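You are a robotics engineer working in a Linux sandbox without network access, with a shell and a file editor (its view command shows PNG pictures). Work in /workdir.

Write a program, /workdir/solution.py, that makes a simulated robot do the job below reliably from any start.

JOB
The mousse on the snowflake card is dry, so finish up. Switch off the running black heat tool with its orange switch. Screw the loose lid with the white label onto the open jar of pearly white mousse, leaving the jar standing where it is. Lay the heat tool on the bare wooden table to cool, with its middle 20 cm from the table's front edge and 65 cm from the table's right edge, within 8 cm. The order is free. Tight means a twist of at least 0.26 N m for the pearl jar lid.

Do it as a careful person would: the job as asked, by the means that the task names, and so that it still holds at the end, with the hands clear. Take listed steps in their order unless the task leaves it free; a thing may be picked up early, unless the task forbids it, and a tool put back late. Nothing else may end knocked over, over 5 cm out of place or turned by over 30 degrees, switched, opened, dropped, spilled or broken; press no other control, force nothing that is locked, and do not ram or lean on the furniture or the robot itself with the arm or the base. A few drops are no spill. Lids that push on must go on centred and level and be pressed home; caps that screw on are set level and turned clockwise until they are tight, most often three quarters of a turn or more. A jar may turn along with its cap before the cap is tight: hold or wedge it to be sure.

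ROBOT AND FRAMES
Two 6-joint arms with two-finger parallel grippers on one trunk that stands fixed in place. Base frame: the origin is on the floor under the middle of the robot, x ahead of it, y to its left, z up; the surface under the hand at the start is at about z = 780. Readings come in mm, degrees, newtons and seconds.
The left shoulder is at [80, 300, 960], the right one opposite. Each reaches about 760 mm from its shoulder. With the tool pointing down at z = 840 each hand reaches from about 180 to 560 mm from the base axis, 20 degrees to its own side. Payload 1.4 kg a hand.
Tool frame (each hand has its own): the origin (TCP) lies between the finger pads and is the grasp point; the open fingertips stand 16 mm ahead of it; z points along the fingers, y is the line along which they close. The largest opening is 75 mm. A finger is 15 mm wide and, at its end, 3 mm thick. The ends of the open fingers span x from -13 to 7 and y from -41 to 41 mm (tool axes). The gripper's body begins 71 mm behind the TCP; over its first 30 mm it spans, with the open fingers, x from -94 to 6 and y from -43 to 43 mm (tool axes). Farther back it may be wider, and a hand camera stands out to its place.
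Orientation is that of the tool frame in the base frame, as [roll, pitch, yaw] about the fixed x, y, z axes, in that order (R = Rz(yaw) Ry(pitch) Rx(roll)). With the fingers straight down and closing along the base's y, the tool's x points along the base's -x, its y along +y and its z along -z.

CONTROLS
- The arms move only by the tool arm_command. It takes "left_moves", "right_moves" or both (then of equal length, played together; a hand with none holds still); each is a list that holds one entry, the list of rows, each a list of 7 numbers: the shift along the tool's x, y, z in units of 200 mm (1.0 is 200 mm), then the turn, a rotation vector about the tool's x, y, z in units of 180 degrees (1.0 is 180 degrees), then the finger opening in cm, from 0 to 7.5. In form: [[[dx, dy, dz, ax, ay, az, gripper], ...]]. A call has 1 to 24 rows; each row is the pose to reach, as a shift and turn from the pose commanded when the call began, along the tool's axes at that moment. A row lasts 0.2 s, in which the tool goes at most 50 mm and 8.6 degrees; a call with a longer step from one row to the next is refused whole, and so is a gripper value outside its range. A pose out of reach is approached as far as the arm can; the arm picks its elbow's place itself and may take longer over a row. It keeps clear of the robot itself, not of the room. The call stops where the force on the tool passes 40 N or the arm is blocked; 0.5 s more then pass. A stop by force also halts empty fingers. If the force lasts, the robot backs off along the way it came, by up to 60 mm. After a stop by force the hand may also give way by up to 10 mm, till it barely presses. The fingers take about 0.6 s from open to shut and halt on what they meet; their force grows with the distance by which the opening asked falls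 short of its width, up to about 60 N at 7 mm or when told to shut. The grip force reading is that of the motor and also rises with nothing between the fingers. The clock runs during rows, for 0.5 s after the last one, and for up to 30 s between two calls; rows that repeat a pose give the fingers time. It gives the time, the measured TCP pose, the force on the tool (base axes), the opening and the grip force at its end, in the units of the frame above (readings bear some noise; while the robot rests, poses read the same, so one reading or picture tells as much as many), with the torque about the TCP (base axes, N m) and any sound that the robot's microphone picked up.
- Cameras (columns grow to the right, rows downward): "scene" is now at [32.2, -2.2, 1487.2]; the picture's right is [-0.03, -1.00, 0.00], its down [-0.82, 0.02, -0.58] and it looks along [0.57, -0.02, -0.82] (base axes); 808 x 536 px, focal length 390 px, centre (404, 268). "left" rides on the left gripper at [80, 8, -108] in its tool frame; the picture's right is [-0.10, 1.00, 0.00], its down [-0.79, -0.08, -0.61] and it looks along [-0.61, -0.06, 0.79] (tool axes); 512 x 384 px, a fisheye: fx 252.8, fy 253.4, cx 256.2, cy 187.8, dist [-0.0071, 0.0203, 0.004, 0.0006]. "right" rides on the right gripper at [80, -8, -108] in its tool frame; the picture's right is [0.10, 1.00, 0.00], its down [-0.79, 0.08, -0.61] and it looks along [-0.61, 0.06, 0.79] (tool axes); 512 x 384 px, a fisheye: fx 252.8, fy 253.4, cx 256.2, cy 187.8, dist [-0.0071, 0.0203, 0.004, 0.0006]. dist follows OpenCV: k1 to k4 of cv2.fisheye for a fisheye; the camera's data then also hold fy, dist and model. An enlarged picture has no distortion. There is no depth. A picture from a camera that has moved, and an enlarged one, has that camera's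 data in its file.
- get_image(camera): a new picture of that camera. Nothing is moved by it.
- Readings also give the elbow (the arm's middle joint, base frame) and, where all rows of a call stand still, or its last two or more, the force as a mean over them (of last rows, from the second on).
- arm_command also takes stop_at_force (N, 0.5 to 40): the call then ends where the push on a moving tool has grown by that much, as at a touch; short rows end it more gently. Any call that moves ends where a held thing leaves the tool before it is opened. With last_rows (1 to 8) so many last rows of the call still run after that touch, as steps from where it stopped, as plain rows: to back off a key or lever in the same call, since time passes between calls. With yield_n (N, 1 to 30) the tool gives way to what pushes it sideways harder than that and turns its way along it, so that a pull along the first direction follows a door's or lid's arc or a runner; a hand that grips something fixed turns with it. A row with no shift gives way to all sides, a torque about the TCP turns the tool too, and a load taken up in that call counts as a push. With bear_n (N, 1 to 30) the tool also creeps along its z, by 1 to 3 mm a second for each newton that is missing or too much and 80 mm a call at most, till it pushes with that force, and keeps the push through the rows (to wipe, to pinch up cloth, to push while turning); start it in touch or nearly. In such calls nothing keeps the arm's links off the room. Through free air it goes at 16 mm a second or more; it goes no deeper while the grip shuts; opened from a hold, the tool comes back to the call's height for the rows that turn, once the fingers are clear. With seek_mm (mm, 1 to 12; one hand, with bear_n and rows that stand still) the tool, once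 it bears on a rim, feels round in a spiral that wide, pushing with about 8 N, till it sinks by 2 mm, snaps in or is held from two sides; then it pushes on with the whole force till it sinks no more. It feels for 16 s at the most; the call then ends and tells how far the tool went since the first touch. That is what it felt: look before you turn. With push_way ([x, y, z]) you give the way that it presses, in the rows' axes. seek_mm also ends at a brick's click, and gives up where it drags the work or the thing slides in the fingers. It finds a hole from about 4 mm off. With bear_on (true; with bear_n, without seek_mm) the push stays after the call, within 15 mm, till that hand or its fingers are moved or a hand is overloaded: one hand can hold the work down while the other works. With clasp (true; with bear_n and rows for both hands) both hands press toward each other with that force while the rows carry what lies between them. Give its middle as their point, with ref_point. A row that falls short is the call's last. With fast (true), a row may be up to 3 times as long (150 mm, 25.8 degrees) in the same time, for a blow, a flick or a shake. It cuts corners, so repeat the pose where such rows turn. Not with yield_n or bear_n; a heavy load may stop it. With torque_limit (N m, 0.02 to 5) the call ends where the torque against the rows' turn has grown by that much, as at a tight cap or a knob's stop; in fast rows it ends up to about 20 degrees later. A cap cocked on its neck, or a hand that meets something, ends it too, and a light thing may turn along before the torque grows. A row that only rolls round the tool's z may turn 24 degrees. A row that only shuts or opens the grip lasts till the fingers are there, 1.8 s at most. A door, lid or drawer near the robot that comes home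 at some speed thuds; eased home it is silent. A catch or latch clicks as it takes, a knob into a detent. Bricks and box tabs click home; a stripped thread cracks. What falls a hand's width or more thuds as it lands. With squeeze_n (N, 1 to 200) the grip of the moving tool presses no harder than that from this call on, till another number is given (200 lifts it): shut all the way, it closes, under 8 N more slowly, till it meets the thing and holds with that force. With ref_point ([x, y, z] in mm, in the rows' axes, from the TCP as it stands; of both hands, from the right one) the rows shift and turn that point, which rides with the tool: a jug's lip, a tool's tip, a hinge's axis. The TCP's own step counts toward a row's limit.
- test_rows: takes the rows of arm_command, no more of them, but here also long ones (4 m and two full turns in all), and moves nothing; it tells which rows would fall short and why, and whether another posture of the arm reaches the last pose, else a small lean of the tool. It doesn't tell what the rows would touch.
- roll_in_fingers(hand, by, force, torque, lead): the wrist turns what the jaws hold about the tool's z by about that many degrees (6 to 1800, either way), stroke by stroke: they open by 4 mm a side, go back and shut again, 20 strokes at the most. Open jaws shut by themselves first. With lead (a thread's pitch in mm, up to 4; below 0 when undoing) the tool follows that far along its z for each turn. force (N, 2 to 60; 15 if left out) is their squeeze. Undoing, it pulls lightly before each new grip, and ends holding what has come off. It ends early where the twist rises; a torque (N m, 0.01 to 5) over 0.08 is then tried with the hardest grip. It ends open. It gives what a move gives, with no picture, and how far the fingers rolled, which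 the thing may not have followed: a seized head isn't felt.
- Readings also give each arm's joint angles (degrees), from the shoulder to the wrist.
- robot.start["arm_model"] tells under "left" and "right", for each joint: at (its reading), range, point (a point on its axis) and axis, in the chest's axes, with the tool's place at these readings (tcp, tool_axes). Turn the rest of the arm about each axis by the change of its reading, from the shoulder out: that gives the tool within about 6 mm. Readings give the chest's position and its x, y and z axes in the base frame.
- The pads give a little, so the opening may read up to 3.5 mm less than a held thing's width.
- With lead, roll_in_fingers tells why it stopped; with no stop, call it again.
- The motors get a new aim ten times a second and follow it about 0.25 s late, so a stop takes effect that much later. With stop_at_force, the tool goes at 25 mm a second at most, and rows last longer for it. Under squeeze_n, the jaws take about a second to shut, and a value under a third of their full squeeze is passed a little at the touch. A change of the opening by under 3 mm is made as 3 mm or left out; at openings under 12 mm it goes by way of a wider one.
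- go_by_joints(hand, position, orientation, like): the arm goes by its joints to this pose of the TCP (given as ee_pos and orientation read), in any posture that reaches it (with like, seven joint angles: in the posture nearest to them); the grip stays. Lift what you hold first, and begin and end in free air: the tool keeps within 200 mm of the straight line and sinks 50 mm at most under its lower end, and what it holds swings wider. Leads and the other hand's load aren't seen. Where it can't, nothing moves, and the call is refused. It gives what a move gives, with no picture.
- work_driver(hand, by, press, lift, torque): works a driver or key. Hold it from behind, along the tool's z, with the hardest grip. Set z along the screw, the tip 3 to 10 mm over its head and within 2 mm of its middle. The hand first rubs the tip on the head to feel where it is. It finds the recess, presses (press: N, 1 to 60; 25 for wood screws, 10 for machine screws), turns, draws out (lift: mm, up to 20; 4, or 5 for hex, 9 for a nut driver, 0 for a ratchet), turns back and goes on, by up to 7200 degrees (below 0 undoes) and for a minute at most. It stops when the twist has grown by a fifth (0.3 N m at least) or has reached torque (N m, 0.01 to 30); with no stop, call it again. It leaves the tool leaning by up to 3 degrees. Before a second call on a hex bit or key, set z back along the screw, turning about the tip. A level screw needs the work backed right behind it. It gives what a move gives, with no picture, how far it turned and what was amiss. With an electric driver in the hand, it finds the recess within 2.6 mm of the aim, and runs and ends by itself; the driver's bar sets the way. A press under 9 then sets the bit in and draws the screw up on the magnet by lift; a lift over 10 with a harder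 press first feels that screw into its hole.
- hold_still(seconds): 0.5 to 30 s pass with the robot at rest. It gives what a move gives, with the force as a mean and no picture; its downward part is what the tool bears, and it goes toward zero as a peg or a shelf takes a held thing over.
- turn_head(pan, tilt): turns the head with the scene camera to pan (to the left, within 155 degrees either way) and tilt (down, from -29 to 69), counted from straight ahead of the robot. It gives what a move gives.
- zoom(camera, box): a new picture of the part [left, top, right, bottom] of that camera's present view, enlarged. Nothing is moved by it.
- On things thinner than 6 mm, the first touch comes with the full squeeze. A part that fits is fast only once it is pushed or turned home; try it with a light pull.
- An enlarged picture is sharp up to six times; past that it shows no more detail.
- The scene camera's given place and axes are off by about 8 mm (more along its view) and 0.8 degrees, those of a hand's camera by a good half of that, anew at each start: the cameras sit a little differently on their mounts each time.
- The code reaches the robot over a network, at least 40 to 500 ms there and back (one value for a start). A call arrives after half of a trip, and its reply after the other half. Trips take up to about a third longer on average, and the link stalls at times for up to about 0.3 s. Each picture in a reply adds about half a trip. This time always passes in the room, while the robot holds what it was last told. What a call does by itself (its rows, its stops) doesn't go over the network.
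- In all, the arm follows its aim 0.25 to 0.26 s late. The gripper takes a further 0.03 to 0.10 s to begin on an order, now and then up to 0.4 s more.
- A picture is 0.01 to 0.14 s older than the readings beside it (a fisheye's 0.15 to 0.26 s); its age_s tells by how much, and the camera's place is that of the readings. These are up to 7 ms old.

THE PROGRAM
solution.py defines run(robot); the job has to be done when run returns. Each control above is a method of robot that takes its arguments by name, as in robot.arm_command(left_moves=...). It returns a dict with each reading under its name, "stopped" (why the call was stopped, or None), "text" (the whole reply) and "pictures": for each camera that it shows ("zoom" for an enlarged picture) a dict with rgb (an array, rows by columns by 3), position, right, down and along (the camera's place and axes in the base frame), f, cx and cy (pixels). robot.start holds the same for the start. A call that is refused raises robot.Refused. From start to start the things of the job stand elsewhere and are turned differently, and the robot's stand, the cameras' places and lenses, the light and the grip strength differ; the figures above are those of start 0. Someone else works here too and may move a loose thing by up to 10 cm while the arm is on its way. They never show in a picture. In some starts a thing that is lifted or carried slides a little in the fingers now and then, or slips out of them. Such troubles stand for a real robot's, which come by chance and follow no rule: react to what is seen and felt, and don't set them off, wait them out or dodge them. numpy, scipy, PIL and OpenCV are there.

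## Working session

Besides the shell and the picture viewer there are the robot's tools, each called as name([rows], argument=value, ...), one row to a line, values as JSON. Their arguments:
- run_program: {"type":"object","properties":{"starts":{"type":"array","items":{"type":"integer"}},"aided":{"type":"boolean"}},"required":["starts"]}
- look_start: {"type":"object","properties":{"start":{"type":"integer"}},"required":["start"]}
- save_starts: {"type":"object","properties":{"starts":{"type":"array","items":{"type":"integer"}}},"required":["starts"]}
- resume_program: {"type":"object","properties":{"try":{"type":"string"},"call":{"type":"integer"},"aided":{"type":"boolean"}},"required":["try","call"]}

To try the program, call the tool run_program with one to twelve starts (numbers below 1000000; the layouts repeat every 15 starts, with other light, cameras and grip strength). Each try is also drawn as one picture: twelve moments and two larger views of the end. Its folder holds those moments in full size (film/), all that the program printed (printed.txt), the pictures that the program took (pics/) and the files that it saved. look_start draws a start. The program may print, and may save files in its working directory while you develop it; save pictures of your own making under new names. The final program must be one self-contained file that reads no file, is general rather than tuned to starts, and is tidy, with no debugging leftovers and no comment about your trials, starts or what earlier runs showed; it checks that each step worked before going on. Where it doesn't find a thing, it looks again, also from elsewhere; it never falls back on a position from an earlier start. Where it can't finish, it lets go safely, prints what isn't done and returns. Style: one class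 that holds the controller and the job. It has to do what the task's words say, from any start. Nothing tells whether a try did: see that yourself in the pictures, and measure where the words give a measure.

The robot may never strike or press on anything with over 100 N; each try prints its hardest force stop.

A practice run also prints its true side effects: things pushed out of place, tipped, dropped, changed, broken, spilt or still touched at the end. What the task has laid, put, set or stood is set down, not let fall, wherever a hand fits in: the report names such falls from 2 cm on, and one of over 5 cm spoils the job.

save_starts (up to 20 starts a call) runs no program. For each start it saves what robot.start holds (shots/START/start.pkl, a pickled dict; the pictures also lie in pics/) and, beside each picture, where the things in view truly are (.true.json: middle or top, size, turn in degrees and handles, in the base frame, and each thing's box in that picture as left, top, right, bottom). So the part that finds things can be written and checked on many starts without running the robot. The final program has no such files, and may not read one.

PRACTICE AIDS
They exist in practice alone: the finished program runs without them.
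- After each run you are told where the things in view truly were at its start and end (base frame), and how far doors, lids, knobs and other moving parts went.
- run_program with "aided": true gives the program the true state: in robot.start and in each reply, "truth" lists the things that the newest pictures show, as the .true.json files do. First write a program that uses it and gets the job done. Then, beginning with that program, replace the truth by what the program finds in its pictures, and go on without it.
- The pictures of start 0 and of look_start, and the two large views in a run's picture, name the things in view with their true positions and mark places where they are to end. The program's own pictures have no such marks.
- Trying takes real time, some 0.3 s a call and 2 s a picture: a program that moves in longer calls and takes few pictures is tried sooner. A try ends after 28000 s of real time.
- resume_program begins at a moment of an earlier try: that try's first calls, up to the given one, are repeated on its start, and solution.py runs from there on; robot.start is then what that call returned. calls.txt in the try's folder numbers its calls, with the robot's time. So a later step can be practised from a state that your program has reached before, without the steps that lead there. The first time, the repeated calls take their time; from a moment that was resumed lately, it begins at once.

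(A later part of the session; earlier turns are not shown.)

run_program(starts=[966669,977770,988886,161619,272725,383831,494952,515159,626267,737378,848491,959595])

```text
start 966669: the program ran to its end; ended at 267 s after 287 calls; force stops 0; side effects: none; picture: runs/059_start966669/film.png
truly, at the start (base frame, mm): heat tool switch middle [567.0, -53.0, 841.0], turned to 14.0 degrees (shut 0.0, open 14.0); pearl mousse jar middle [330.0, 51.0, 795.0], turned 143.0 degrees; heat tool middle [591.0, -28.0, 813.0], turned 45.0 degrees; craft table middle [652.0, 50.0, 390.0], turned -90.0 degrees; pearl jar lid middle [390.0, 210.0, 787.0], turned -90.0 degrees; craft spatula middle [350.0, 454.0, 786.0], turned -90.0 degrees; plain teal card middle [545.0, 435.0, 780.0], its own corners [[486.0, 501.0, 780.0], [496.0, 361.0, 780.0], [604.0, 369.0, 780.0], [594.0, 509.0, 780.0]], 100% lying open; heat tool cord middle [605.0, -359.0, 788.0]; heat tool plug middle [630.0, -525.0, 828.0], turned -90.0 degrees; left tape strip middle [593.0, 54.0, 789.0], turned -90.0 degrees; white card middle [680.0, 440.0, 780.0], its own corners [[632.0, 514.0, 780.0], [620.0, 375.0, 780.0], [728.0, 366.0, 780.0], [740.0, 505.0, 780.0]], 100% lying open; right tape strip middle [633.0, -82.0, 789.0], turned -90.0 degrees; teal snowflake card middle [662.0, 96.0, 787.0], its own corners [[575.0, 112.0, 787.0], [668.0, 7.0, 788.0], [748.0, 79.0, 787.0], [656.0, 184.0, 787.0]], 100% lying open; wire stand middle [632.0, -52.0, 813.0], turned to 0.0 degrees (shut 0.0, open 65.0); snowflake stencil middle [627.0, -7.0, 787.0], turned -84.0 degrees; glass craft mat middle [683.0, 41.0, 783.0], turned -90.0 degrees
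truly, at the end (base frame, mm): heat tool switch middle [387.0, -169.0, 834.0], turned to -0.1 degrees (shut 0.0, open 14.0); pearl mousse jar middle [331.0, 44.0, 795.0], turned 131.0 degrees; heat tool middle [391.0, -134.0, 806.0], turned 81.0 degrees; craft table middle [652.0, 50.0, 390.0], turned -90.0 degrees; craft spatula middle [350.0, 454.0, 786.0], turned -90.0 degrees; plain teal card middle [545.0, 435.0, 780.0], its own corners [[486.0, 501.0, 780.0], [496.0, 361.0, 780.0], [604.0, 369.0, 780.0], [594.0, 509.0, 780.0]], 100% lying open; wire stand middle [438.0, -130.0, 804.0], turned to 0.0 degrees (shut 0.0, open 65.0); heat tool cord middle [584.0, -393.0, 788.0]; pearl jar lid middle [331.0, 44.0, 806.0], turned -24.0 degrees; heat tool plug middle [630.0, -525.0, 828.0], turned -90.0 degrees; white card middle [680.0, 440.0, 780.0], its own corners [[632.0, 514.0, 780.0], [620.0, 375.0, 780.0], [728.0, 366.0, 780.0], [740.0, 505.0, 780.0]], 100% lying open
truly, parts that move: heat tool switch turns from 0 (shut) to 14 (open) degrees: 14 at the start, -2.3 to 14 on the way, -0.1 at the end; wire stand turns from 0 (shut) to 65 (open) degrees: 0 at the start, 0 to 0 on the way, 0 at the end
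The job is done.

start 977770: the program ran to its end; ended at 326 s after 285 calls; force stops 0; side effects: none; picture: runs/059_start977770/film.png
truly, at the start (base frame, mm): heat tool switch middle [567.0, -103.0, 841.0], turned to 14.0 degrees (shut 0.0, open 14.0); pearl mousse jar middle [413.0, -17.0, 795.0], turned -124.0 degrees; heat tool middle [591.0, -78.0, 813.0], turned 45.0 degrees; craft table middle [652.0, 0.0, 390.0], turned -90.0 degrees; pearl jar lid middle [390.0, 160.0, 787.0], turned -90.0 degrees; craft spatula middle [350.0, 404.0, 786.0], turned -90.0 degrees; plain teal card middle [545.0, 385.0, 780.0], its own corners [[486.0, 451.0, 780.0], [496.0, 311.0, 780.0], [604.0, 319.0, 780.0], [594.0, 459.0, 780.0]], 100% lying open; heat tool cord middle [605.0, -409.0, 788.0]; right tape strip middle [633.0, -132.0, 789.0], turned -90.0 degrees; wire stand middle [632.0, -102.0, 813.0], turned to 0.0 degrees (shut 0.0, open 65.0); white card middle [680.0, 390.0, 780.0], its own corners [[632.0, 464.0, 780.0], [620.0, 325.0, 780.0], [728.0, 316.0, 780.0], [740.0, 455.0, 780.0]], 100% lying open; snowflake stencil middle [627.0, -57.0, 787.0], turned -84.0 degrees; left tape strip middle [593.0, 4.0, 789.0], turned -90.0 degrees; heat tool plug middle [630.0, -575.0, 828.0], turned -90.0 degrees; teal snowflake card middle [662.0, 46.0, 787.0], its own corners [[575.0, 62.0, 787.0], [668.0, -43.0, 788.0], [748.0, 29.0, 787.0], [656.0, 134.0, 787.0]], 100% lying open; far tape strip middle [713.0, -35.0, 789.0], turned -90.0 degrees
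truly, at the end (base frame, mm): heat tool switch middle [393.0, -250.0, 834.0], turned to -0.1 degrees (shut 0.0, open 14.0); pearl mousse jar middle [415.0, -23.0, 795.0], turned -132.0 degrees; heat tool middle [385.0, -216.0, 806.0], turned 101.0 degrees; craft table middle [652.0, 0.0, 390.0], turned -90.0 degrees; craft spatula middle [350.0, 404.0, 786.0], turned -90.0 degrees; wire stand middle [428.0, -196.0, 804.0], turned to 0.0 degrees (shut 0.0, open 65.0); plain teal card middle [545.0, 385.0, 780.0], its own corners [[486.0, 451.0, 780.0], [496.0, 311.0, 780.0], [604.0, 319.0, 780.0], [594.0, 459.0, 780.0]], 100% lying open; heat tool cord middle [617.0, -455.0, 787.0]; heat tool plug middle [630.0, -575.0, 828.0], turned -90.0 degrees; pearl jar lid middle [415.0, -23.0, 806.0], turned -14.0 degrees; white card middle [680.0, 390.0, 780.0], its own corners [[632.0, 464.0, 780.0], [620.0, 325.0, 780.0], [728.0, 316.0, 780.0], [740.0, 455.0, 780.0]], 100% lying open
truly, parts that move: heat tool switch turns from 0 (shut) to 14 (open) degrees: 14 at the start, -2 to 14 on the way, -0.1 at the end; wire stand turns from 0 (shut) to 65 (open) degrees: 0 at the start, 0 to 0 on the way, 0 at the end
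The job is done.

start 988886: the program ran to its end; ended at 280 s after 274 calls; force stops 0; side effects: none; picture: runs/059_start988886/film.png
truly, at the start (base frame, mm): heat tool switch middle [517.0, -103.0, 841.0], turned to 14.0 degrees (shut 0.0, open 14.0); pearl mousse jar middle [312.0, 26.0, 795.0], turned -48.0 degrees; heat tool middle [541.0, -78.0, 813.0], turned 45.0 degrees; craft table middle [602.0, 0.0, 390.0], turned -90.0 degrees; plain teal card middle [495.0, 385.0, 780.0], its own corners [[436.0, 451.0, 780.0], [446.0, 311.0, 780.0], [554.0, 319.0, 780.0], [544.0, 459.0, 780.0]], 100% lying open; pearl jar lid middle [340.0, 160.0, 787.0], turned -90.0 degrees; craft spatula middle [300.0, 404.0, 786.0], turned -90.0 degrees; heat tool cord middle [555.0, -409.0, 788.0]; right tape strip middle [583.0, -132.0, 789.0], turned -90.0 degrees; white card middle [630.0, 390.0, 780.0], its own corners [[582.0, 464.0, 780.0], [570.0, 325.0, 780.0], [678.0, 316.0, 780.0], [690.0, 455.0, 780.0]], 100% lying open; wire stand middle [582.0, -102.0, 813.0], turned to 0.0 degrees (shut 0.0, open 65.0); snowflake stencil middle [577.0, -57.0, 787.0], turned -84.0 degrees; heat tool plug middle [580.0, -575.0, 828.0], turned -90.0 degrees; left tape strip middle [543.0, 4.0, 789.0], turned -90.0 degrees; teal snowflake card middle [612.0, 46.0, 787.0], its own corners [[525.0, 62.0, 787.0], [618.0, -43.0, 788.0], [698.0, 29.0, 787.0], [606.0, 134.0, 787.0]], 100% lying open; brown gift tag middle [750.0, 370.0, 781.0], turned -82.0 degrees
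truly, at the end (base frame, mm): heat tool switch middle [345.0, -210.0, 834.0], turned to -0.1 degrees (shut 0.0, open 14.0); pearl mousse jar middle [323.0, 23.0, 795.0], turned -58.0 degrees; heat tool middle [349.0, -175.0, 806.0], turned 82.0 degrees; craft table middle [602.0, 0.0, 390.0], turned -90.0 degrees; craft spatula middle [300.0, 404.0, 786.0], turned -90.0 degrees; plain teal card middle [495.0, 385.0, 780.0], its own corners [[436.0, 451.0, 780.0], [446.0, 311.0, 780.0], [554.0, 319.0, 780.0], [544.0, 459.0, 780.0]], 100% lying open; wire stand middle [395.0, -170.0, 804.0], turned to 0.0 degrees (shut 0.0, open 65.0); heat tool cord middle [541.0, -441.0, 788.0]; heat tool plug middle [580.0, -575.0, 828.0], turned -90.0 degrees; white card middle [630.0, 390.0, 780.0], its own corners [[582.0, 464.0, 780.0], [570.0, 325.0, 780.0], [678.0, 316.0, 780.0], [690.0, 455.0, 780.0]], 100% lying open; pearl jar lid middle [323.0, 23.0, 806.0], turned -29.0 degrees; cotton rag middle [545.0, 696.0, 781.0], its own corners [[427.0, 809.0, 781.0], [428.0, 593.0, 781.0], [647.0, 592.0, 781.0], [647.0, 807.0, 782.0]], 100% lying open; right tape strip middle [583.0, -132.0, 789.0], turned -90.0 degrees
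truly, parts that move: heat tool switch turns from 0 (shut) to 14 (open) degrees: 14 at the start, -3 to 14 on the way, -0.1 at the end; wire stand turns from 0 (shut) to 65 (open) degrees: 0 at the start, 0 to 0 on the way, 0 at the end
The job is done.

start 161619: the program ran to its end; ended at 254 s after 278 calls; force stops 0; side effects: none; picture: runs/059_start161619/film.png
truly, at the start (base frame, mm): heat tool switch middle [567.0, -53.0, 841.0], turned to 14.0 degrees (shut 0.0, open 14.0); pearl mousse jar middle [330.0, 51.0, 795.0], turned 143.0 degrees; heat tool middle [591.0, -28.0, 813.0], turned 45.0 degrees; craft table middle [652.0, 50.0, 390.0], turned -90.0 degrees; pearl jar lid middle [390.0, 210.0, 787.0], turned -90.0 degrees; craft spatula middle [350.0, 454.0, 786.0], turned -90.0 degrees; plain teal card middle [545.0, 435.0, 780.0], its own corners [[486.0, 501.0, 780.0], [496.0, 361.0, 780.0], [604.0, 369.0, 780.0], [594.0, 509.0, 780.0]], 100% lying open; heat tool cord middle [605.0, -359.0, 788.0]; left tape strip middle [593.0, 54.0, 789.0], turned -90.0 degrees; heat tool plug middle [630.0, -525.0, 828.0], turned -90.0 degrees; white card middle [680.0, 440.0, 780.0], its own corners [[632.0, 514.0, 780.0], [620.0, 375.0, 780.0], [728.0, 366.0, 780.0], [740.0, 505.0, 780.0]], 100% lying open; right tape strip middle [633.0, -82.0, 789.0], turned -90.0 degrees; teal snowflake card middle [662.0, 96.0, 787.0], its own corners [[575.0, 112.0, 787.0], [668.0, 7.0, 788.0], [748.0, 79.0, 787.0], [656.0, 184.0, 787.0]], 100% lying open; wire stand middle [632.0, -52.0, 813.0], turned to 0.0 degrees (shut 0.0, open 65.0); snowflake stencil middle [627.0, -7.0, 787.0], turned -84.0 degrees; glass craft mat middle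 [683.0, 41.0, 783.0], turned -90.0 degrees
truly, at the end (base frame, mm): heat tool switch middle [389.0, -187.0, 834.0], turned to -0.1 degrees (shut 0.0, open 14.0); pearl mousse jar middle [332.0, 46.0, 795.0], turned 135.0 degrees; heat tool middle [398.0, -153.0, 806.0], turned 74.0 degrees; craft table middle [652.0, 50.0, 390.0], turned -90.0 degrees; craft spatula middle [350.0, 454.0, 786.0], turned -90.0 degrees; plain teal card middle [545.0, 435.0, 780.0], its own corners [[486.0, 501.0, 780.0], [496.0, 361.0, 780.0], [604.0, 369.0, 780.0], [594.0, 509.0, 780.0]], 100% lying open; wire stand middle [445.0, -155.0, 804.0], turned to 0.0 degrees (shut 0.0, open 65.0); heat tool cord middle [577.0, -396.0, 788.0]; pearl jar lid middle [332.0, 46.0, 806.0], turned -23.0 degrees; heat tool plug middle [630.0, -525.0, 828.0], turned -90.0 degrees; white card middle [680.0, 440.0, 780.0], its own corners [[632.0, 514.0, 780.0], [620.0, 375.0, 780.0], [728.0, 366.0, 780.0], [740.0, 505.0, 780.0]], 100% lying open
truly, parts that move: heat tool switch turns from 0 (shut) to 14 (open) degrees: 14 at the start, -2.1 to 14 on the way, -0.1 at the end; wire stand turns from 0 (shut) to 65 (open) degrees: 0 at the start, 0 to 0 on the way, 0 at the end
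The job is done.

start 272725: the program ran to its end; ended at 300 s after 276 calls; force stops 0; side effects: none; picture: runs/059_start272725/film.png
truly, at the start (base frame, mm): heat tool switch middle [567.0, -103.0, 841.0], turned to 14.0 degrees (shut 0.0, open 14.0); pearl mousse jar middle [413.0, -17.0, 795.0], turned -124.0 degrees; heat tool middle [591.0, -78.0, 813.0], turned 45.0 degrees; craft table middle [652.0, 0.0, 390.0], turned -90.0 degrees; pearl jar lid middle [390.0, 160.0, 787.0], turned -90.0 degrees; craft spatula middle [350.0, 404.0, 786.0], turned -90.0 degrees; plain teal card middle [545.0, 385.0, 780.0], its own corners [[486.0, 451.0, 780.0], [496.0, 311.0, 780.0], [604.0, 319.0, 780.0], [594.0, 459.0, 780.0]], 100% lying open; heat tool cord middle [605.0, -409.0, 788.0]; right tape strip middle [633.0, -132.0, 789.0], turned -90.0 degrees; white card middle [680.0, 390.0, 780.0], its own corners [[632.0, 464.0, 780.0], [620.0, 325.0, 780.0], [728.0, 316.0, 780.0], [740.0, 455.0, 780.0]], 100% lying open; wire stand middle [632.0, -102.0, 813.0], turned to 0.0 degrees (shut 0.0, open 65.0); snowflake stencil middle [627.0, -57.0, 787.0], turned -84.0 degrees; heat tool plug middle [630.0, -575.0, 828.0], turned -90.0 degrees; left tape strip middle [593.0, 4.0, 789.0], turned -90.0 degrees; teal snowflake card middle [662.0, 46.0, 787.0], its own corners [[575.0, 62.0, 787.0], [668.0, -43.0, 788.0], [748.0, 29.0, 787.0], [656.0, 134.0, 787.0]], 100% lying open; far tape strip middle [713.0, -35.0, 789.0], turned -90.0 degrees
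truly, at the end (base frame, mm): heat tool switch middle [383.0, -275.0, 834.0], turned to -0.1 degrees (shut 0.0, open 14.0); pearl mousse jar middle [410.0, -31.0, 795.0], turned -150.0 degrees; heat tool middle [390.0, -241.0, 806.0], turned 78.0 degrees; craft table middle [652.0, 0.0, 390.0], turned -90.0 degrees; craft spatula middle [350.0, 404.0, 786.0], turned -90.0 degrees; wire stand middle [437.0, -239.0, 806.0], turned to 0.0 degrees (shut 0.0, open 65.0); plain teal card middle [545.0, 385.0, 780.0], its own corners [[486.0, 451.0, 780.0], [496.0, 311.0, 780.0], [604.0, 319.0, 780.0], [594.0, 459.0, 780.0]], 100% lying open; heat tool cord middle [586.0, -456.0, 788.0]; pearl jar lid middle [410.0, -31.0, 806.0], turned -28.0 degrees; heat tool plug middle [630.0, -575.0, 828.0], turned -90.0 degrees; white card middle [680.0, 390.0, 780.0], its own corners [[632.0, 464.0, 780.0], [620.0, 325.0, 780.0], [728.0, 316.0, 780.0], [740.0, 455.0, 780.0]], 100% lying open
truly, parts that move: heat tool switch turns from 0 (shut) to 14 (open) degrees: 14 at the start, -1.6 to 14 on the way, -0.1 at the end; wire stand turns from 0 (shut) to 65 (open) degrees: 0 at the start, 0 to 0 on the way, 0 at the end
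The job is done.

start 383831: the program ran to its end; ended at 294 s after 306 calls; force stops 0; side effects: none; picture: runs/059_start383831/film.png
truly, at the start (base frame, mm): heat tool switch middle [517.0, -103.0, 841.0], turned to 14.0 degrees (shut 0.0, open 14.0); pearl mousse jar middle [312.0, 26.0, 795.0], turned -48.0 degrees; heat tool middle [541.0, -78.0, 813.0], turned 45.0 degrees; craft table middle [602.0, 0.0, 390.0], turned -90.0 degrees; plain teal card middle [495.0, 385.0, 780.0], its own corners [[436.0, 451.0, 780.0], [446.0, 311.0, 780.0], [554.0, 319.0, 780.0], [544.0, 459.0, 780.0]], 100% lying open; pearl jar lid middle [340.0, 160.0, 787.0], turned -90.0 degrees; craft spatula middle [300.0, 404.0, 786.0], turned -90.0 degrees; heat tool cord middle [555.0, -409.0, 788.0]; right tape strip middle [583.0, -132.0, 789.0], turned -90.0 degrees; white card middle [630.0, 390.0, 780.0], its own corners [[582.0, 464.0, 780.0], [570.0, 325.0, 780.0], [678.0, 316.0, 780.0], [690.0, 455.0, 780.0]], 100% lying open; wire stand middle [582.0, -102.0, 813.0], turned to 0.0 degrees (shut 0.0, open 65.0); snowflake stencil middle [577.0, -57.0, 787.0], turned -84.0 degrees; heat tool plug middle [580.0, -575.0, 828.0], turned -90.0 degrees; left tape strip middle [543.0, 4.0, 789.0], turned -90.0 degrees; teal snowflake card middle [612.0, 46.0, 787.0], its own corners [[525.0, 62.0, 787.0], [618.0, -43.0, 788.0], [698.0, 29.0, 787.0], [606.0, 134.0, 787.0]], 100% lying open; brown gift tag middle [750.0, 370.0, 781.0], turned -82.0 degrees
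truly, at the end (base frame, mm): heat tool switch middle [359.0, -236.0, 834.0], turned to -0.0 degrees (shut 0.0, open 14.0); pearl mousse jar middle [316.0, 22.0, 795.0], turned -55.0 degrees; heat tool middle [353.0, -201.0, 806.0], turned 98.0 degrees; craft table middle [602.0, 0.0, 390.0], turned -90.0 degrees; craft spatula middle [300.0, 404.0, 786.0], turned -90.0 degrees; plain teal card middle [495.0, 385.0, 780.0], its own corners [[436.0, 451.0, 780.0], [446.0, 311.0, 780.0], [554.0, 319.0, 780.0], [544.0, 459.0, 780.0]], 100% lying open; wire stand middle [397.0, -184.0, 804.0], turned to 0.0 degrees (shut 0.0, open 65.0); heat tool cord middle [564.0, -453.0, 787.0]; heat tool plug middle [580.0, -575.0, 828.0], turned -90.0 degrees; white card middle [630.0, 390.0, 780.0], its own corners [[582.0, 464.0, 780.0], [570.0, 325.0, 780.0], [678.0, 316.0, 780.0], [690.0, 455.0, 780.0]], 100% lying open; pearl jar lid middle [316.0, 22.0, 806.0], turned -20.0 degrees; cotton rag middle [545.0, 696.0, 781.0], its own corners [[427.0, 809.0, 781.0], [428.0, 593.0, 781.0], [647.0, 592.0, 781.0], [647.0, 807.0, 782.0]], 100% lying open; right tape strip middle [583.0, -132.0, 789.0], turned -90.0 degrees
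truly, parts that move: heat tool switch turns from 0 (shut) to 14 (open) degrees: 14 at the start, -2.5 to 14 on the way, -0 at the end; wire stand turns from 0 (shut) to 65 (open) degrees: 0 at the start, 0 to 0 on the way, 0 at the end
The job is done.

start 494952: the program ran to its end; ended at 266 s after 286 calls; force stops 0; side effects: none; picture: runs/059_start494952/film.png
truly, at the start (base frame, mm): heat tool switch middle [567.0, -53.0, 841.0], turned to 14.0 degrees (shut 0.0, open 14.0); pearl mousse jar middle [306.0, 93.0, 795.0], turned -135.0 degrees; heat tool middle [591.0, -28.0, 813.0], turned 45.0 degrees; craft table middle [652.0, 50.0, 390.0], turned -90.0 degrees; pearl jar lid middle [390.0, 210.0, 787.0], turned -90.0 degrees; craft spatula middle [350.0, 454.0, 786.0], turned -90.0 degrees; plain teal card middle [545.0, 435.0, 780.0], its own corners [[486.0, 501.0, 780.0], [496.0, 361.0, 780.0], [604.0, 369.0, 780.0], [594.0, 509.0, 780.0]], 100% lying open; heat tool cord middle [605.0, -359.0, 788.0]; heat tool plug middle [630.0, -525.0, 828.0], turned -90.0 degrees; left tape strip middle [593.0, 54.0, 789.0], turned -90.0 degrees; white card middle [680.0, 440.0, 780.0], its own corners [[632.0, 514.0, 780.0], [620.0, 375.0, 780.0], [728.0, 366.0, 780.0], [740.0, 505.0, 780.0]], 100% lying open; right tape strip middle [633.0, -82.0, 789.0], turned -90.0 degrees; teal snowflake card middle [662.0, 96.0, 787.0], its own corners [[575.0, 112.0, 787.0], [668.0, 7.0, 788.0], [748.0, 79.0, 787.0], [656.0, 184.0, 787.0]], 100% lying open; wire stand middle [632.0, -52.0, 813.0], turned to 0.0 degrees (shut 0.0, open 65.0); snowflake stencil middle [627.0, -7.0, 787.0], turned -84.0 degrees; glass craft mat middle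 [683.0, 41.0, 783.0], turned -90.0 degrees
truly, at the end (base frame, mm): heat tool switch middle [381.0, -181.0, 834.0], turned to -0.1 degrees (shut 0.0, open 14.0); pearl mousse jar middle [309.0, 89.0, 795.0], turned -143.0 degrees; heat tool middle [391.0, -147.0, 806.0], turned 72.0 degrees; craft table middle [652.0, 50.0, 390.0], turned -90.0 degrees; craft spatula middle [350.0, 454.0, 786.0], turned -90.0 degrees; plain teal card middle [545.0, 435.0, 780.0], its own corners [[486.0, 501.0, 780.0], [496.0, 361.0, 780.0], [604.0, 369.0, 780.0], [594.0, 509.0, 780.0]], 100% lying open; heat tool cord middle [564.0, -393.0, 788.0]; wire stand middle [438.0, -150.0, 804.0], turned to 0.0 degrees (shut 0.0, open 65.0); pearl jar lid middle [309.0, 89.0, 806.0], turned -23.0 degrees; heat tool plug middle [630.0, -525.0, 828.0], turned -90.0 degrees; white card middle [680.0, 440.0, 780.0], its own corners [[632.0, 514.0, 780.0], [620.0, 375.0, 780.0], [728.0, 366.0, 780.0], [740.0, 505.0, 780.0]], 100% lying open
truly, parts that move: heat tool switch turns from 0 (shut) to 14 (open) degrees: 14 at the start, -2.5 to 14 on the way, -0.1 at the end; wire stand turns from 0 (shut) to 65 (open) degrees: 0 at the start, 0 to 0 on the way, 0 at the end
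The job is done.

start 515159: the program ran to its end; ended at 344 s after 328 calls; force stops 0; side effects: none; picture: runs/059_start515159/film.png
truly, at the start (base frame, mm): heat tool switch middle [517.0, -103.0, 841.0], turned to 14.0 degrees (shut 0.0, open 14.0); pearl mousse jar middle [277.0, 72.0, 795.0], turned 4.0 degrees; heat tool middle [541.0, -78.0, 813.0], turned 45.0 degrees; craft table middle [602.0, 0.0, 390.0], turned -90.0 degrees; plain teal card middle [495.0, 385.0, 780.0], its own corners [[436.0, 451.0, 780.0], [446.0, 311.0, 780.0], [554.0, 319.0, 780.0], [544.0, 459.0, 780.0]], 100% lying open; pearl jar lid middle [340.0, 160.0, 787.0], turned -90.0 degrees; craft spatula middle [300.0, 404.0, 786.0], turned -90.0 degrees; heat tool cord middle [555.0, -409.0, 788.0]; right tape strip middle [583.0, -132.0, 789.0], turned -90.0 degrees; white card middle [630.0, 390.0, 780.0], its own corners [[582.0, 464.0, 780.0], [570.0, 325.0, 780.0], [678.0, 316.0, 780.0], [690.0, 455.0, 780.0]], 100% lying open; wire stand middle [582.0, -102.0, 813.0], turned to 0.0 degrees (shut 0.0, open 65.0); snowflake stencil middle [577.0, -57.0, 787.0], turned -84.0 degrees; heat tool plug middle [580.0, -575.0, 828.0], turned -90.0 degrees; left tape strip middle [543.0, 4.0, 789.0], turned -90.0 degrees; teal snowflake card middle [612.0, 46.0, 787.0], its own corners [[525.0, 62.0, 787.0], [618.0, -43.0, 788.0], [698.0, 29.0, 787.0], [606.0, 134.0, 787.0]], 100% lying open; brown gift tag middle [750.0, 370.0, 781.0], turned -82.0 degrees
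truly, at the end (base frame, mm): heat tool switch middle [365.0, -212.0, 834.0], turned to -0.1 degrees (shut 0.0, open 14.0); pearl mousse jar middle [284.0, 67.0, 795.0], turned -8.0 degrees; heat tool middle [363.0, -177.0, 806.0], turned 90.0 degrees; craft table middle [602.0, 0.0, 390.0], turned -90.0 degrees; craft spatula middle [300.0, 404.0, 786.0], turned -90.0 degrees; plain teal card middle [495.0, 385.0, 780.0], its own corners [[436.0, 451.0, 780.0], [446.0, 311.0, 780.0], [554.0, 319.0, 780.0], [544.0, 459.0, 780.0]], 100% lying open; wire stand middle [409.0, -165.0, 804.0], turned to 0.0 degrees (shut 0.0, open 65.0); heat tool cord middle [551.0, -444.0, 787.0]; pearl jar lid middle [284.0, 67.0, 806.0], turned -23.0 degrees; heat tool plug middle [580.0, -575.0, 828.0], turned -90.0 degrees; white card middle [630.0, 390.0, 780.0], its own corners [[582.0, 464.0, 780.0], [570.0, 325.0, 780.0], [678.0, 316.0, 780.0], [690.0, 455.0, 780.0]], 100% lying open; cotton rag middle [545.0, 696.0, 781.0], its own corners [[427.0, 809.0, 781.0], [428.0, 593.0, 781.0], [647.0, 592.0, 781.0], [647.0, 807.0, 782.0]], 100% lying open
truly, parts that move: heat tool switch turns from 0 (shut) to 14 (open) degrees: 14 at the start, -2.3 to 14 on the way, -0.1 at the end; wire stand turns from 0 (shut) to 65 (open) degrees: 0 at the start, 0 to 0 on the way, 0 at the end
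Trouble: the right hand was stopped: stopped in row 6 (right hand): the held thing left the tool; the commanded pose is now the measured one
The job is done.

start 626267: the program ran to its end; ended at 372 s after 283 calls; force stops 0; side effects: none; picture: runs/059_start626267/film.png
truly, at the start (base frame, mm): heat tool switch middle [617.0, -153.0, 841.0], turned to 14.0 degrees (shut 0.0, open 14.0); pearl mousse jar middle [420.0, -60.0, 795.0], turned 141.0 degrees; heat tool middle [641.0, -128.0, 813.0], turned 45.0 degrees; craft table middle [702.0, -50.0, 390.0], turned -90.0 degrees; craft spatula middle [400.0, 354.0, 786.0], turned -90.0 degrees; pearl jar lid middle [440.0, 110.0, 787.0], turned -90.0 degrees; plain teal card middle [595.0, 335.0, 780.0], its own corners [[536.0, 401.0, 780.0], [546.0, 261.0, 780.0], [654.0, 269.0, 780.0], [644.0, 409.0, 780.0]], 100% lying open; heat tool cord middle [655.0, -459.0, 788.0]; right tape strip middle [683.0, -182.0, 789.0], turned -90.0 degrees; wire stand middle [682.0, -152.0, 813.0], turned to 0.0 degrees (shut 0.0, open 65.0); white card middle [730.0, 340.0, 780.0], its own corners [[682.0, 414.0, 780.0], [670.0, 275.0, 780.0], [778.0, 266.0, 780.0], [790.0, 405.0, 780.0]], 100% lying open; snowflake stencil middle [677.0, -107.0, 787.0], turned -84.0 degrees; left tape strip middle [643.0, -46.0, 789.0], turned -90.0 degrees; glass craft mat middle [733.0, -59.0, 783.0], turned -90.0 degrees; far tape strip middle [763.0, -85.0, 789.0], turned -90.0 degrees; heat tool plug middle [680.0, -625.0, 828.0], turned -90.0 degrees
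truly, at the end (base frame, mm): heat tool switch middle [438.0, -292.0, 834.0], turned to -0.1 degrees (shut 0.0, open 14.0); pearl mousse jar middle [422.0, -70.0, 795.0], turned 133.0 degrees; heat tool middle [444.0, -257.0, 806.0], turned 77.0 degrees; craft table middle [702.0, -50.0, 390.0], turned -90.0 degrees; craft spatula middle [400.0, 354.0, 786.0], turned -90.0 degrees; wire stand middle [491.0, -256.0, 804.0], turned to 0.0 degrees (shut 0.0, open 65.0); plain teal card middle [595.0, 335.0, 780.0], its own corners [[536.0, 401.0, 780.0], [546.0, 261.0, 780.0], [654.0, 269.0, 780.0], [644.0, 409.0, 780.0]], 100% lying open; pearl jar lid middle [422.0, -70.0, 806.0], turned -16.0 degrees; heat tool cord middle [627.0, -498.0, 788.0]
truly, parts that move: heat tool switch turns from 0 (shut) to 14 (open) degrees: 14 at the start, -2.3 to 14 on the way, -0.1 at the end; wire stand turns from 0 (shut) to 65 (open) degrees: 0 at the start, 0 to 0 on the way, 0 at the end
The job is done.

start 737378: the program ran to its end; ended at 364 s after 263 calls; force stops 0; side effects: none; picture: runs/059_start737378/film.png
truly, at the start (base frame, mm): heat tool switch middle [617.0, -53.0, 841.0], turned to 14.0 degrees (shut 0.0, open 14.0); pearl mousse jar middle [477.0, 96.0, 795.0], turned -6.0 degrees; heat tool middle [641.0, -28.0, 813.0], turned 45.0 degrees; craft table middle [702.0, 50.0, 390.0], turned -90.0 degrees; pearl jar lid middle [440.0, 210.0, 787.0], turned -90.0 degrees; craft spatula middle [400.0, 454.0, 786.0], turned -90.0 degrees; plain teal card middle [595.0, 435.0, 780.0], its own corners [[536.0, 501.0, 780.0], [546.0, 361.0, 780.0], [654.0, 369.0, 780.0], [644.0, 509.0, 780.0]], 100% lying open; heat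 tool cord middle [655.0, -359.0, 788.0]; left tape strip middle [643.0, 54.0, 789.0], turned -90.0 degrees; heat tool plug middle [680.0, -525.0, 828.0], turned -90.0 degrees; right tape strip middle [683.0, -82.0, 789.0], turned -90.0 degrees; white card middle [730.0, 440.0, 780.0], its own corners [[682.0, 514.0, 780.0], [670.0, 375.0, 780.0], [778.0, 366.0, 780.0], [790.0, 505.0, 780.0]], 100% lying open; wire stand middle [682.0, -52.0, 813.0], turned to 0.0 degrees (shut 0.0, open 65.0); teal snowflake card middle [712.0, 96.0, 787.0], its own corners [[625.0, 112.0, 787.0], [718.0, 7.0, 788.0], [798.0, 79.0, 787.0], [706.0, 184.0, 787.0]], 100% lying open; snowflake stencil middle [677.0, -7.0, 787.0], turned -84.0 degrees; glass craft mat middle [733.0, 41.0, 783.0], turned -90.0 degrees
truly, at the end (base frame, mm): heat tool switch middle [444.0, -184.0, 834.0], turned to -0.1 degrees (shut 0.0, open 14.0); pearl mousse jar middle [480.0, 93.0, 795.0], turned -13.0 degrees; heat tool middle [436.0, -150.0, 806.0], turned 102.0 degrees; craft table middle [702.0, 50.0, 390.0], turned -90.0 degrees; craft spatula middle [400.0, 454.0, 786.0], turned -90.0 degrees; plain teal card middle [595.0, 435.0, 780.0], its own corners [[536.0, 501.0, 780.0], [546.0, 361.0, 780.0], [654.0, 369.0, 780.0], [644.0, 509.0, 780.0]], 100% lying open; wire stand middle [478.0, -129.0, 804.0], turned to 0.0 degrees (shut 0.0, open 65.0); pearl jar lid middle [480.0, 93.0, 806.0], turned -12.0 degrees; heat tool cord middle [664.0, -400.0, 787.0]; heat tool plug middle [680.0, -525.0, 828.0], turned -90.0 degrees
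truly, parts that move: heat tool switch turns from 0 (shut) to 14 (open) degrees: 14 at the start, -2.5 to 14 on the way, -0.1 at the end; wire stand turns from 0 (shut) to 65 (open) degrees: 0 at the start, 0 to 0 on the way, 0 at the end
The job is done.

start 848491: the program ran to its end; ended at 254 s after 275 calls; force stops 0; side effects: none; picture: runs/059_start848491/film.png
truly, at the start (base frame, mm): heat tool switch middle [567.0, -103.0, 841.0], turned to 14.0 degrees (shut 0.0, open 14.0); pearl mousse jar middle [340.0, -40.0, 795.0], turned 12.0 degrees; heat tool middle [591.0, -78.0, 813.0], turned 45.0 degrees; craft table middle [652.0, 0.0, 390.0], turned -90.0 degrees; pearl jar lid middle [390.0, 160.0, 787.0], turned -90.0 degrees; craft spatula middle [350.0, 404.0, 786.0], turned -90.0 degrees; plain teal card middle [545.0, 385.0, 780.0], its own corners [[486.0, 451.0, 780.0], [496.0, 311.0, 780.0], [604.0, 319.0, 780.0], [594.0, 459.0, 780.0]], 100% lying open; heat tool cord middle [605.0, -409.0, 788.0]; right tape strip middle [633.0, -132.0, 789.0], turned -90.0 degrees; white card middle [680.0, 390.0, 780.0], its own corners [[632.0, 464.0, 780.0], [620.0, 325.0, 780.0], [728.0, 316.0, 780.0], [740.0, 455.0, 780.0]], 100% lying open; wire stand middle [632.0, -102.0, 813.0], turned to 0.0 degrees (shut 0.0, open 65.0); snowflake stencil middle [627.0, -57.0, 787.0], turned -84.0 degrees; left tape strip middle [593.0, 4.0, 789.0], turned -90.0 degrees; heat tool plug middle [630.0, -575.0, 828.0], turned -90.0 degrees; teal snowflake card middle [662.0, 46.0, 787.0], its own corners [[575.0, 62.0, 787.0], [668.0, -43.0, 788.0], [748.0, 29.0, 787.0], [656.0, 134.0, 787.0]], 100% lying open; far tape strip middle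 [713.0, -35.0, 789.0], turned -90.0 degrees
truly, at the end (base frame, mm): heat tool switch middle [382.0, -245.0, 834.0], turned to -0.0 degrees (shut 0.0, open 14.0); pearl mousse jar middle [345.0, -49.0, 795.0], turned 7.0 degrees; heat tool middle [389.0, -211.0, 806.0], turned 76.0 degrees; craft table middle [652.0, 0.0, 390.0], turned -90.0 degrees; craft spatula middle [350.0, 404.0, 786.0], turned -90.0 degrees; wire stand middle [436.0, -211.0, 804.0], turned to 0.0 degrees (shut 0.0, open 65.0); plain teal card middle [545.0, 385.0, 780.0], its own corners [[486.0, 451.0, 780.0], [496.0, 311.0, 780.0], [604.0, 319.0, 780.0], [594.0, 459.0, 780.0]], 100% lying open; heat tool cord middle [574.0, -448.0, 788.0]; pearl jar lid middle [345.0, -49.0, 806.0], turned -14.0 degrees; heat tool plug middle [630.0, -575.0, 828.0], turned -90.0 degrees; white card middle [680.0, 390.0, 780.0], its own corners [[632.0, 464.0, 780.0], [620.0, 325.0, 780.0], [728.0, 316.0, 780.0], [740.0, 455.0, 780.0]], 100% lying open
truly, parts that move: heat tool switch turns from 0 (shut) to 14 (open) degrees: 14 at the start, -2.5 to 14 on the way, -0 at the end; wire stand turns from 0 (shut) to 65 (open) degrees: 0 at the start, 0 to 0 on the way, 0 at the end
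The job is done.

start 959595: the program ran to its end; ended at 362 s after 306 calls; force stops 0; side effects: none; picture: runs/059_start959595/film.png
truly, at the start (base frame, mm): heat tool switch middle [567.0, -103.0, 841.0], turned to 14.0 degrees (shut 0.0, open 14.0); pearl mousse jar middle [322.0, 6.0, 795.0], turned 79.0 degrees; heat tool middle [591.0, -78.0, 813.0], turned 45.0 degrees; craft table middle [652.0, 0.0, 390.0], turned -90.0 degrees; pearl jar lid middle [390.0, 160.0, 787.0], turned -90.0 degrees; craft spatula middle [350.0, 404.0, 786.0], turned -90.0 degrees; plain teal card middle [545.0, 385.0, 780.0], its own corners [[486.0, 451.0, 780.0], [496.0, 311.0, 780.0], [604.0, 319.0, 780.0], [594.0, 459.0, 780.0]], 100% lying open; heat tool cord middle [605.0, -409.0, 788.0]; right tape strip middle [633.0, -132.0, 789.0], turned -90.0 degrees; wire stand middle [632.0, -102.0, 813.0], turned to 0.0 degrees (shut 0.0, open 65.0); white card middle [680.0, 390.0, 780.0], its own corners [[632.0, 464.0, 780.0], [620.0, 325.0, 780.0], [728.0, 316.0, 780.0], [740.0, 455.0, 780.0]], 100% lying open; snowflake stencil middle [627.0, -57.0, 787.0], turned -84.0 degrees; heat tool plug middle [630.0, -575.0, 828.0], turned -90.0 degrees; left tape strip middle [593.0, 4.0, 789.0], turned -90.0 degrees; teal snowflake card middle [662.0, 46.0, 787.0], its own corners [[575.0, 62.0, 787.0], [668.0, -43.0, 788.0], [748.0, 29.0, 787.0], [656.0, 134.0, 787.0]], 100% lying open; far tape strip middle [713.0, -35.0, 789.0], turned -90.0 degrees
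truly, at the end (base frame, mm): heat tool switch middle [386.0, -252.0, 834.0], turned to -0.0 degrees (shut 0.0, open 14.0); pearl mousse jar middle [322.0, 12.0, 795.0], turned 62.0 degrees; heat tool middle [392.0, -218.0, 806.0], turned 79.0 degrees; craft table middle [652.0, 0.0, 390.0], turned -90.0 degrees; craft spatula middle [350.0, 404.0, 786.0], turned -90.0 degrees; wire stand middle [439.0, -216.0, 805.0], turned to 0.0 degrees (shut 0.0, open 65.0); plain teal card middle [545.0, 385.0, 780.0], its own corners [[486.0, 451.0, 780.0], [496.0, 311.0, 780.0], [604.0, 319.0, 780.0], [594.0, 459.0, 780.0]], 100% lying open; heat tool cord middle [584.0, -452.0, 788.0]; pearl jar lid middle [322.0, 12.0, 806.0], turned -31.0 degrees; heat tool plug middle [630.0, -575.0, 828.0], turned -90.0 degrees; white card middle [680.0, 390.0, 780.0], its own corners [[632.0, 464.0, 780.0], [620.0, 325.0, 780.0], [728.0, 316.0, 780.0], [740.0, 455.0, 780.0]], 100% lying open
truly, parts that move: heat tool switch turns from 0 (shut) to 14 (open) degrees: 14 at the start, -2.6 to 14 on the way, -0 at the end; wire stand turns from 0 (shut) to 65 (open) degrees: 0 at the start, 0 to 0 on the way, 0 at the end
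The job is done.
```

View /workdir/runs/058_start944452/film.png

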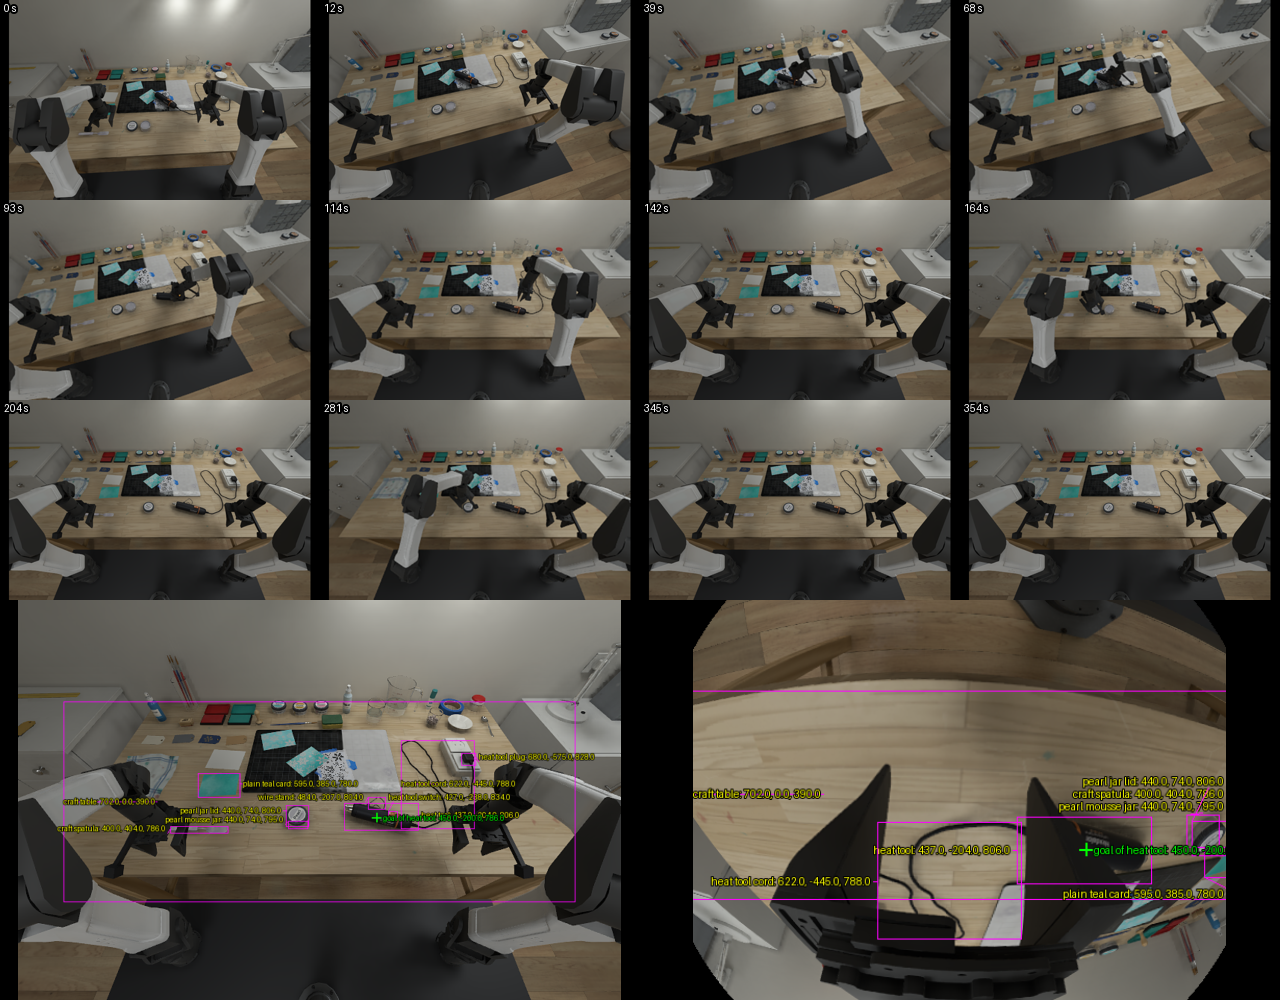

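```bash
cd /workdir && python3 -c "print([s%15 for s in [966669, 977770, 988886, 161619, 272725, 383831, 494952, 515159, 626267, 737378, 848491, 959595]])"; grep -n -i -E "stop|force" runs/058_start877771/calls.txt | head; cat runs/058_start877771/printed.txt; ls runs/058_start877771/film; sed -n 85,135p runs/058_start877771/calls.txt | tr '\n' ';'
```

```text
[9, 10, 11, 9, 10, 11, 12, 14, 2, 8, 1, 0]
The job is done.
00_0s.png
01_10s.png
02_34s.png
03_54s.png
04_77s.png
05_89s.png
06_113s.png
07_135s.png
08_169s.png
09_210s.png
10_252s.png
11_257s.png
85 89.2 s zoom;86 91.1 s arm_command;87 91.2 s zoom;88 92.7 s arm_command;89 93.6 s arm_command;90 93.7 s zoom;91 94.8 s arm_command;92 94.8 s zoom;93 96.9 s arm_command;94 98.0 s arm_command;95 98.1 s zoom;96 100.2 s arm_command;97 104.7 s arm_command;98 104.8 s zoom;99 106.2 s arm_command;100 106.2 s zoom;101 108.1 s arm_command;102 109.5 s arm_command;103 111.5 s arm_command;104 111.6 s test_rows;105 113.0 s arm_command;106 115.4 s arm_command;107 117.3 s arm_command;108 117.4 s test_rows;109 118.9 s arm_command;110 119.0 s test_rows;111 120.3 s arm_command;112 120.3 s test_rows;113 121.9 s arm_command;114 122.0 s test_rows;115 123.7 s arm_command;116 124.7 s arm_command;117 126.7 s arm_command;118 128.2 s arm_command;119 129.6 s arm_command;120 134.2 s arm_command;121 135.3 s turn_head;122 135.3 s get_image;123 135.6 s zoom;124 135.8 s test_rows;125 135.8 s test_rows;126 135.9 s test_rows;127 136.0 s test_rows;128 136.1 s test_rows;129 136.1 s test_rows;130 136.2 s test_rows;131 136.3 s test_rows;132 136.3 s test_rows;133 136.4 s test_rows;134 136.5 s test_rows;135 136.6 s test_rows;
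```

```bash
cd /workdir && python3 - <<'E'
import numpy as np
rows = {
700002:((652,50),(392,-153),(306,93,-135),(319,87,-146)),
722234:((602,0),(355,-180),(277,72,4),(285,77,-35)),
733347:((652,50),(392,-164),(306,93,-135),(313,87,-132)),
833337:((652,50),(406,-165),(306,93,-135),(310,88,-145)),
844438:((652,0),(396,-201),(361,-31,48),(368,-37,50)),
855554:((602,0),(365,-191),(277,72,4),(281,68,-1)),
866670:((652,0),(392,-221),(322,6,79),(324,-5,63)),
877771:((652,0),(401,-185),(340,-40,12),(341,-41,0)),
888887:((702,-50),(447,-243),(420,-60,141),(429,-72,142)),
900003:((702,0),(430,-207),(405,23,52),(408,18,40)),
911119:((652,0),(385,-225),(365,16,-141),(369,20,-159)),
922220:((602,0),(361,-179),(348,41,-45),(351,37,-54)),
933336:((652,0),(399,-195),(439,72,179),(436,64,158)),
944452:((702,0),(437,-204),(432,69,82),(440,74,55)),
955553:((702,50),(440,-165),(477,96,-6),(477,94,-3)),
966669:((652,50),(391,-134),(330,51,143),(331,44,131)),
977770:((652,0),(385,-216),(413,-17,-124),(415,-23,-132)),
988886:((602,0),(349,-175),(312,26,-48),(323,23,-58)),
161619:((652,50),(398,-153),(330,51,143),(332,46,135)),
272725:((652,0),(390,-241),(413,-17,-124),(410,-31,-150)),
383831:((602,0),(353,-201),(312,26,-48),(316,22,-55)),
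494952:((652,50),(391,-147),(306,93,-135),(309,89,-143)),
515159:((602,0),(363,-177),(277,72,4),(284,67,-8)),
626267:((702,-50),(444,-257),(420,-60,141),(422,-70,133)),
737378:((702,50),(436,-150),(477,96,-6),(480,93,-13)),
848491:((652,0),(389,-211),(340,-40,12),(345,-49,7)),
959595:((652,0),(392,-218),(322,6,79),(322,12,62))}
r=np.array([[np.linalg.norm(h-(np.array(t)+[-252,-200])),np.linalg.norm(np.subtract(b,a)[:2]),abs((b[2]-a[2]+180)%360-180)] for t,h,a,b in rows.values()])
print(len(r),'max tool off, jar moved, jar turned:',r.max(0).round(),[list(rows)[i] for i in r.argmax(0)],'turned >30:',(r[:,2]>30).sum(),'layouts',len({s%15 for s in rows}))
E
grep -c "" /dev/null; grep -l "left the tool" runs/05[789]_*/printed.txt; cat runs/05[789]_*/printed.txt | cut -c1-45 | sort | uniq -c
for d in runs/05[789]_*; do cmp -s $d/solution.py solution.py || echo differs $d; done; cp solution.py dev/final_059.py
grep -n -E "open\(|pickle|truth|imwrite|debug|trial|TODO" solution.py; awk 'length>120' solution.py | wc -l; grep -n "#" solution.py
python3 - <<'E'
import cv2,glob
f=sorted(glob.glob('/workdir/runs/059_start272725/pics/*scene.png'))[-1]
im=cv2.imread(f); cv2.imwrite('/workdir/dev/c9g.png',cv2.resize(im[170:400,300:660],None,fx=3.4,fy=3.4,interpolation=cv2.INTER_CUBIC))
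E
```

```text
27 max tool off, jar moved, jar turned: [42. 15. 39.] [272725, 888887, 722234] turned >30: 1 layouts 15
0
runs/057_start733347/printed.txt
runs/058_start900003/printed.txt
runs/058_start944452/printed.txt
runs/059_start515159/printed.txt
     27 The job is done.
      4 Trouble: the right hand was stopped: stopped 
0
19:# The arms. Points of the fingers are in the tool's frame; stiffness is in N m a radian.
27:# The heat tool. Points are in the frame of its orange ring: x to the nozzle, z to the rocker.
36:# The jar and its lid. A zone is a ring's inner radius, outer radius and weight.
435:    # ---------------------------------------------------------------- kinematics
496:    # ---------------------------------------------------------------- motion
586:    # ---------------------------------------------------------------- pictures
683:    # ---------------------------------------------------------------- the heat tool
837:    # ---------------------------------------------------------------- the lid
1010:                self.seated = True  # Till the open mouth is seen again, the lid may have caught.
1011:                with contextlib.suppress(Mishap):  # A lid that snaps down stops the call.
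1174:    # ---------------------------------------------------------------- the job
```

View /workdir/dev/c9g.png

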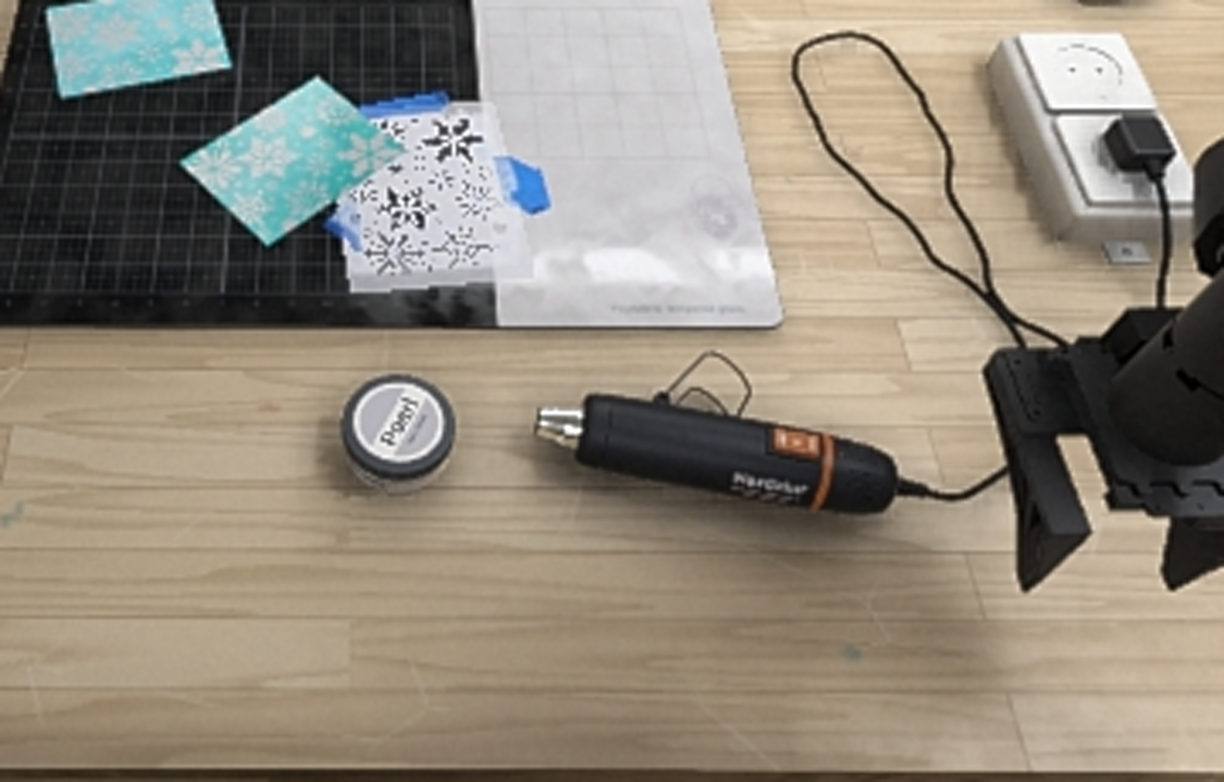

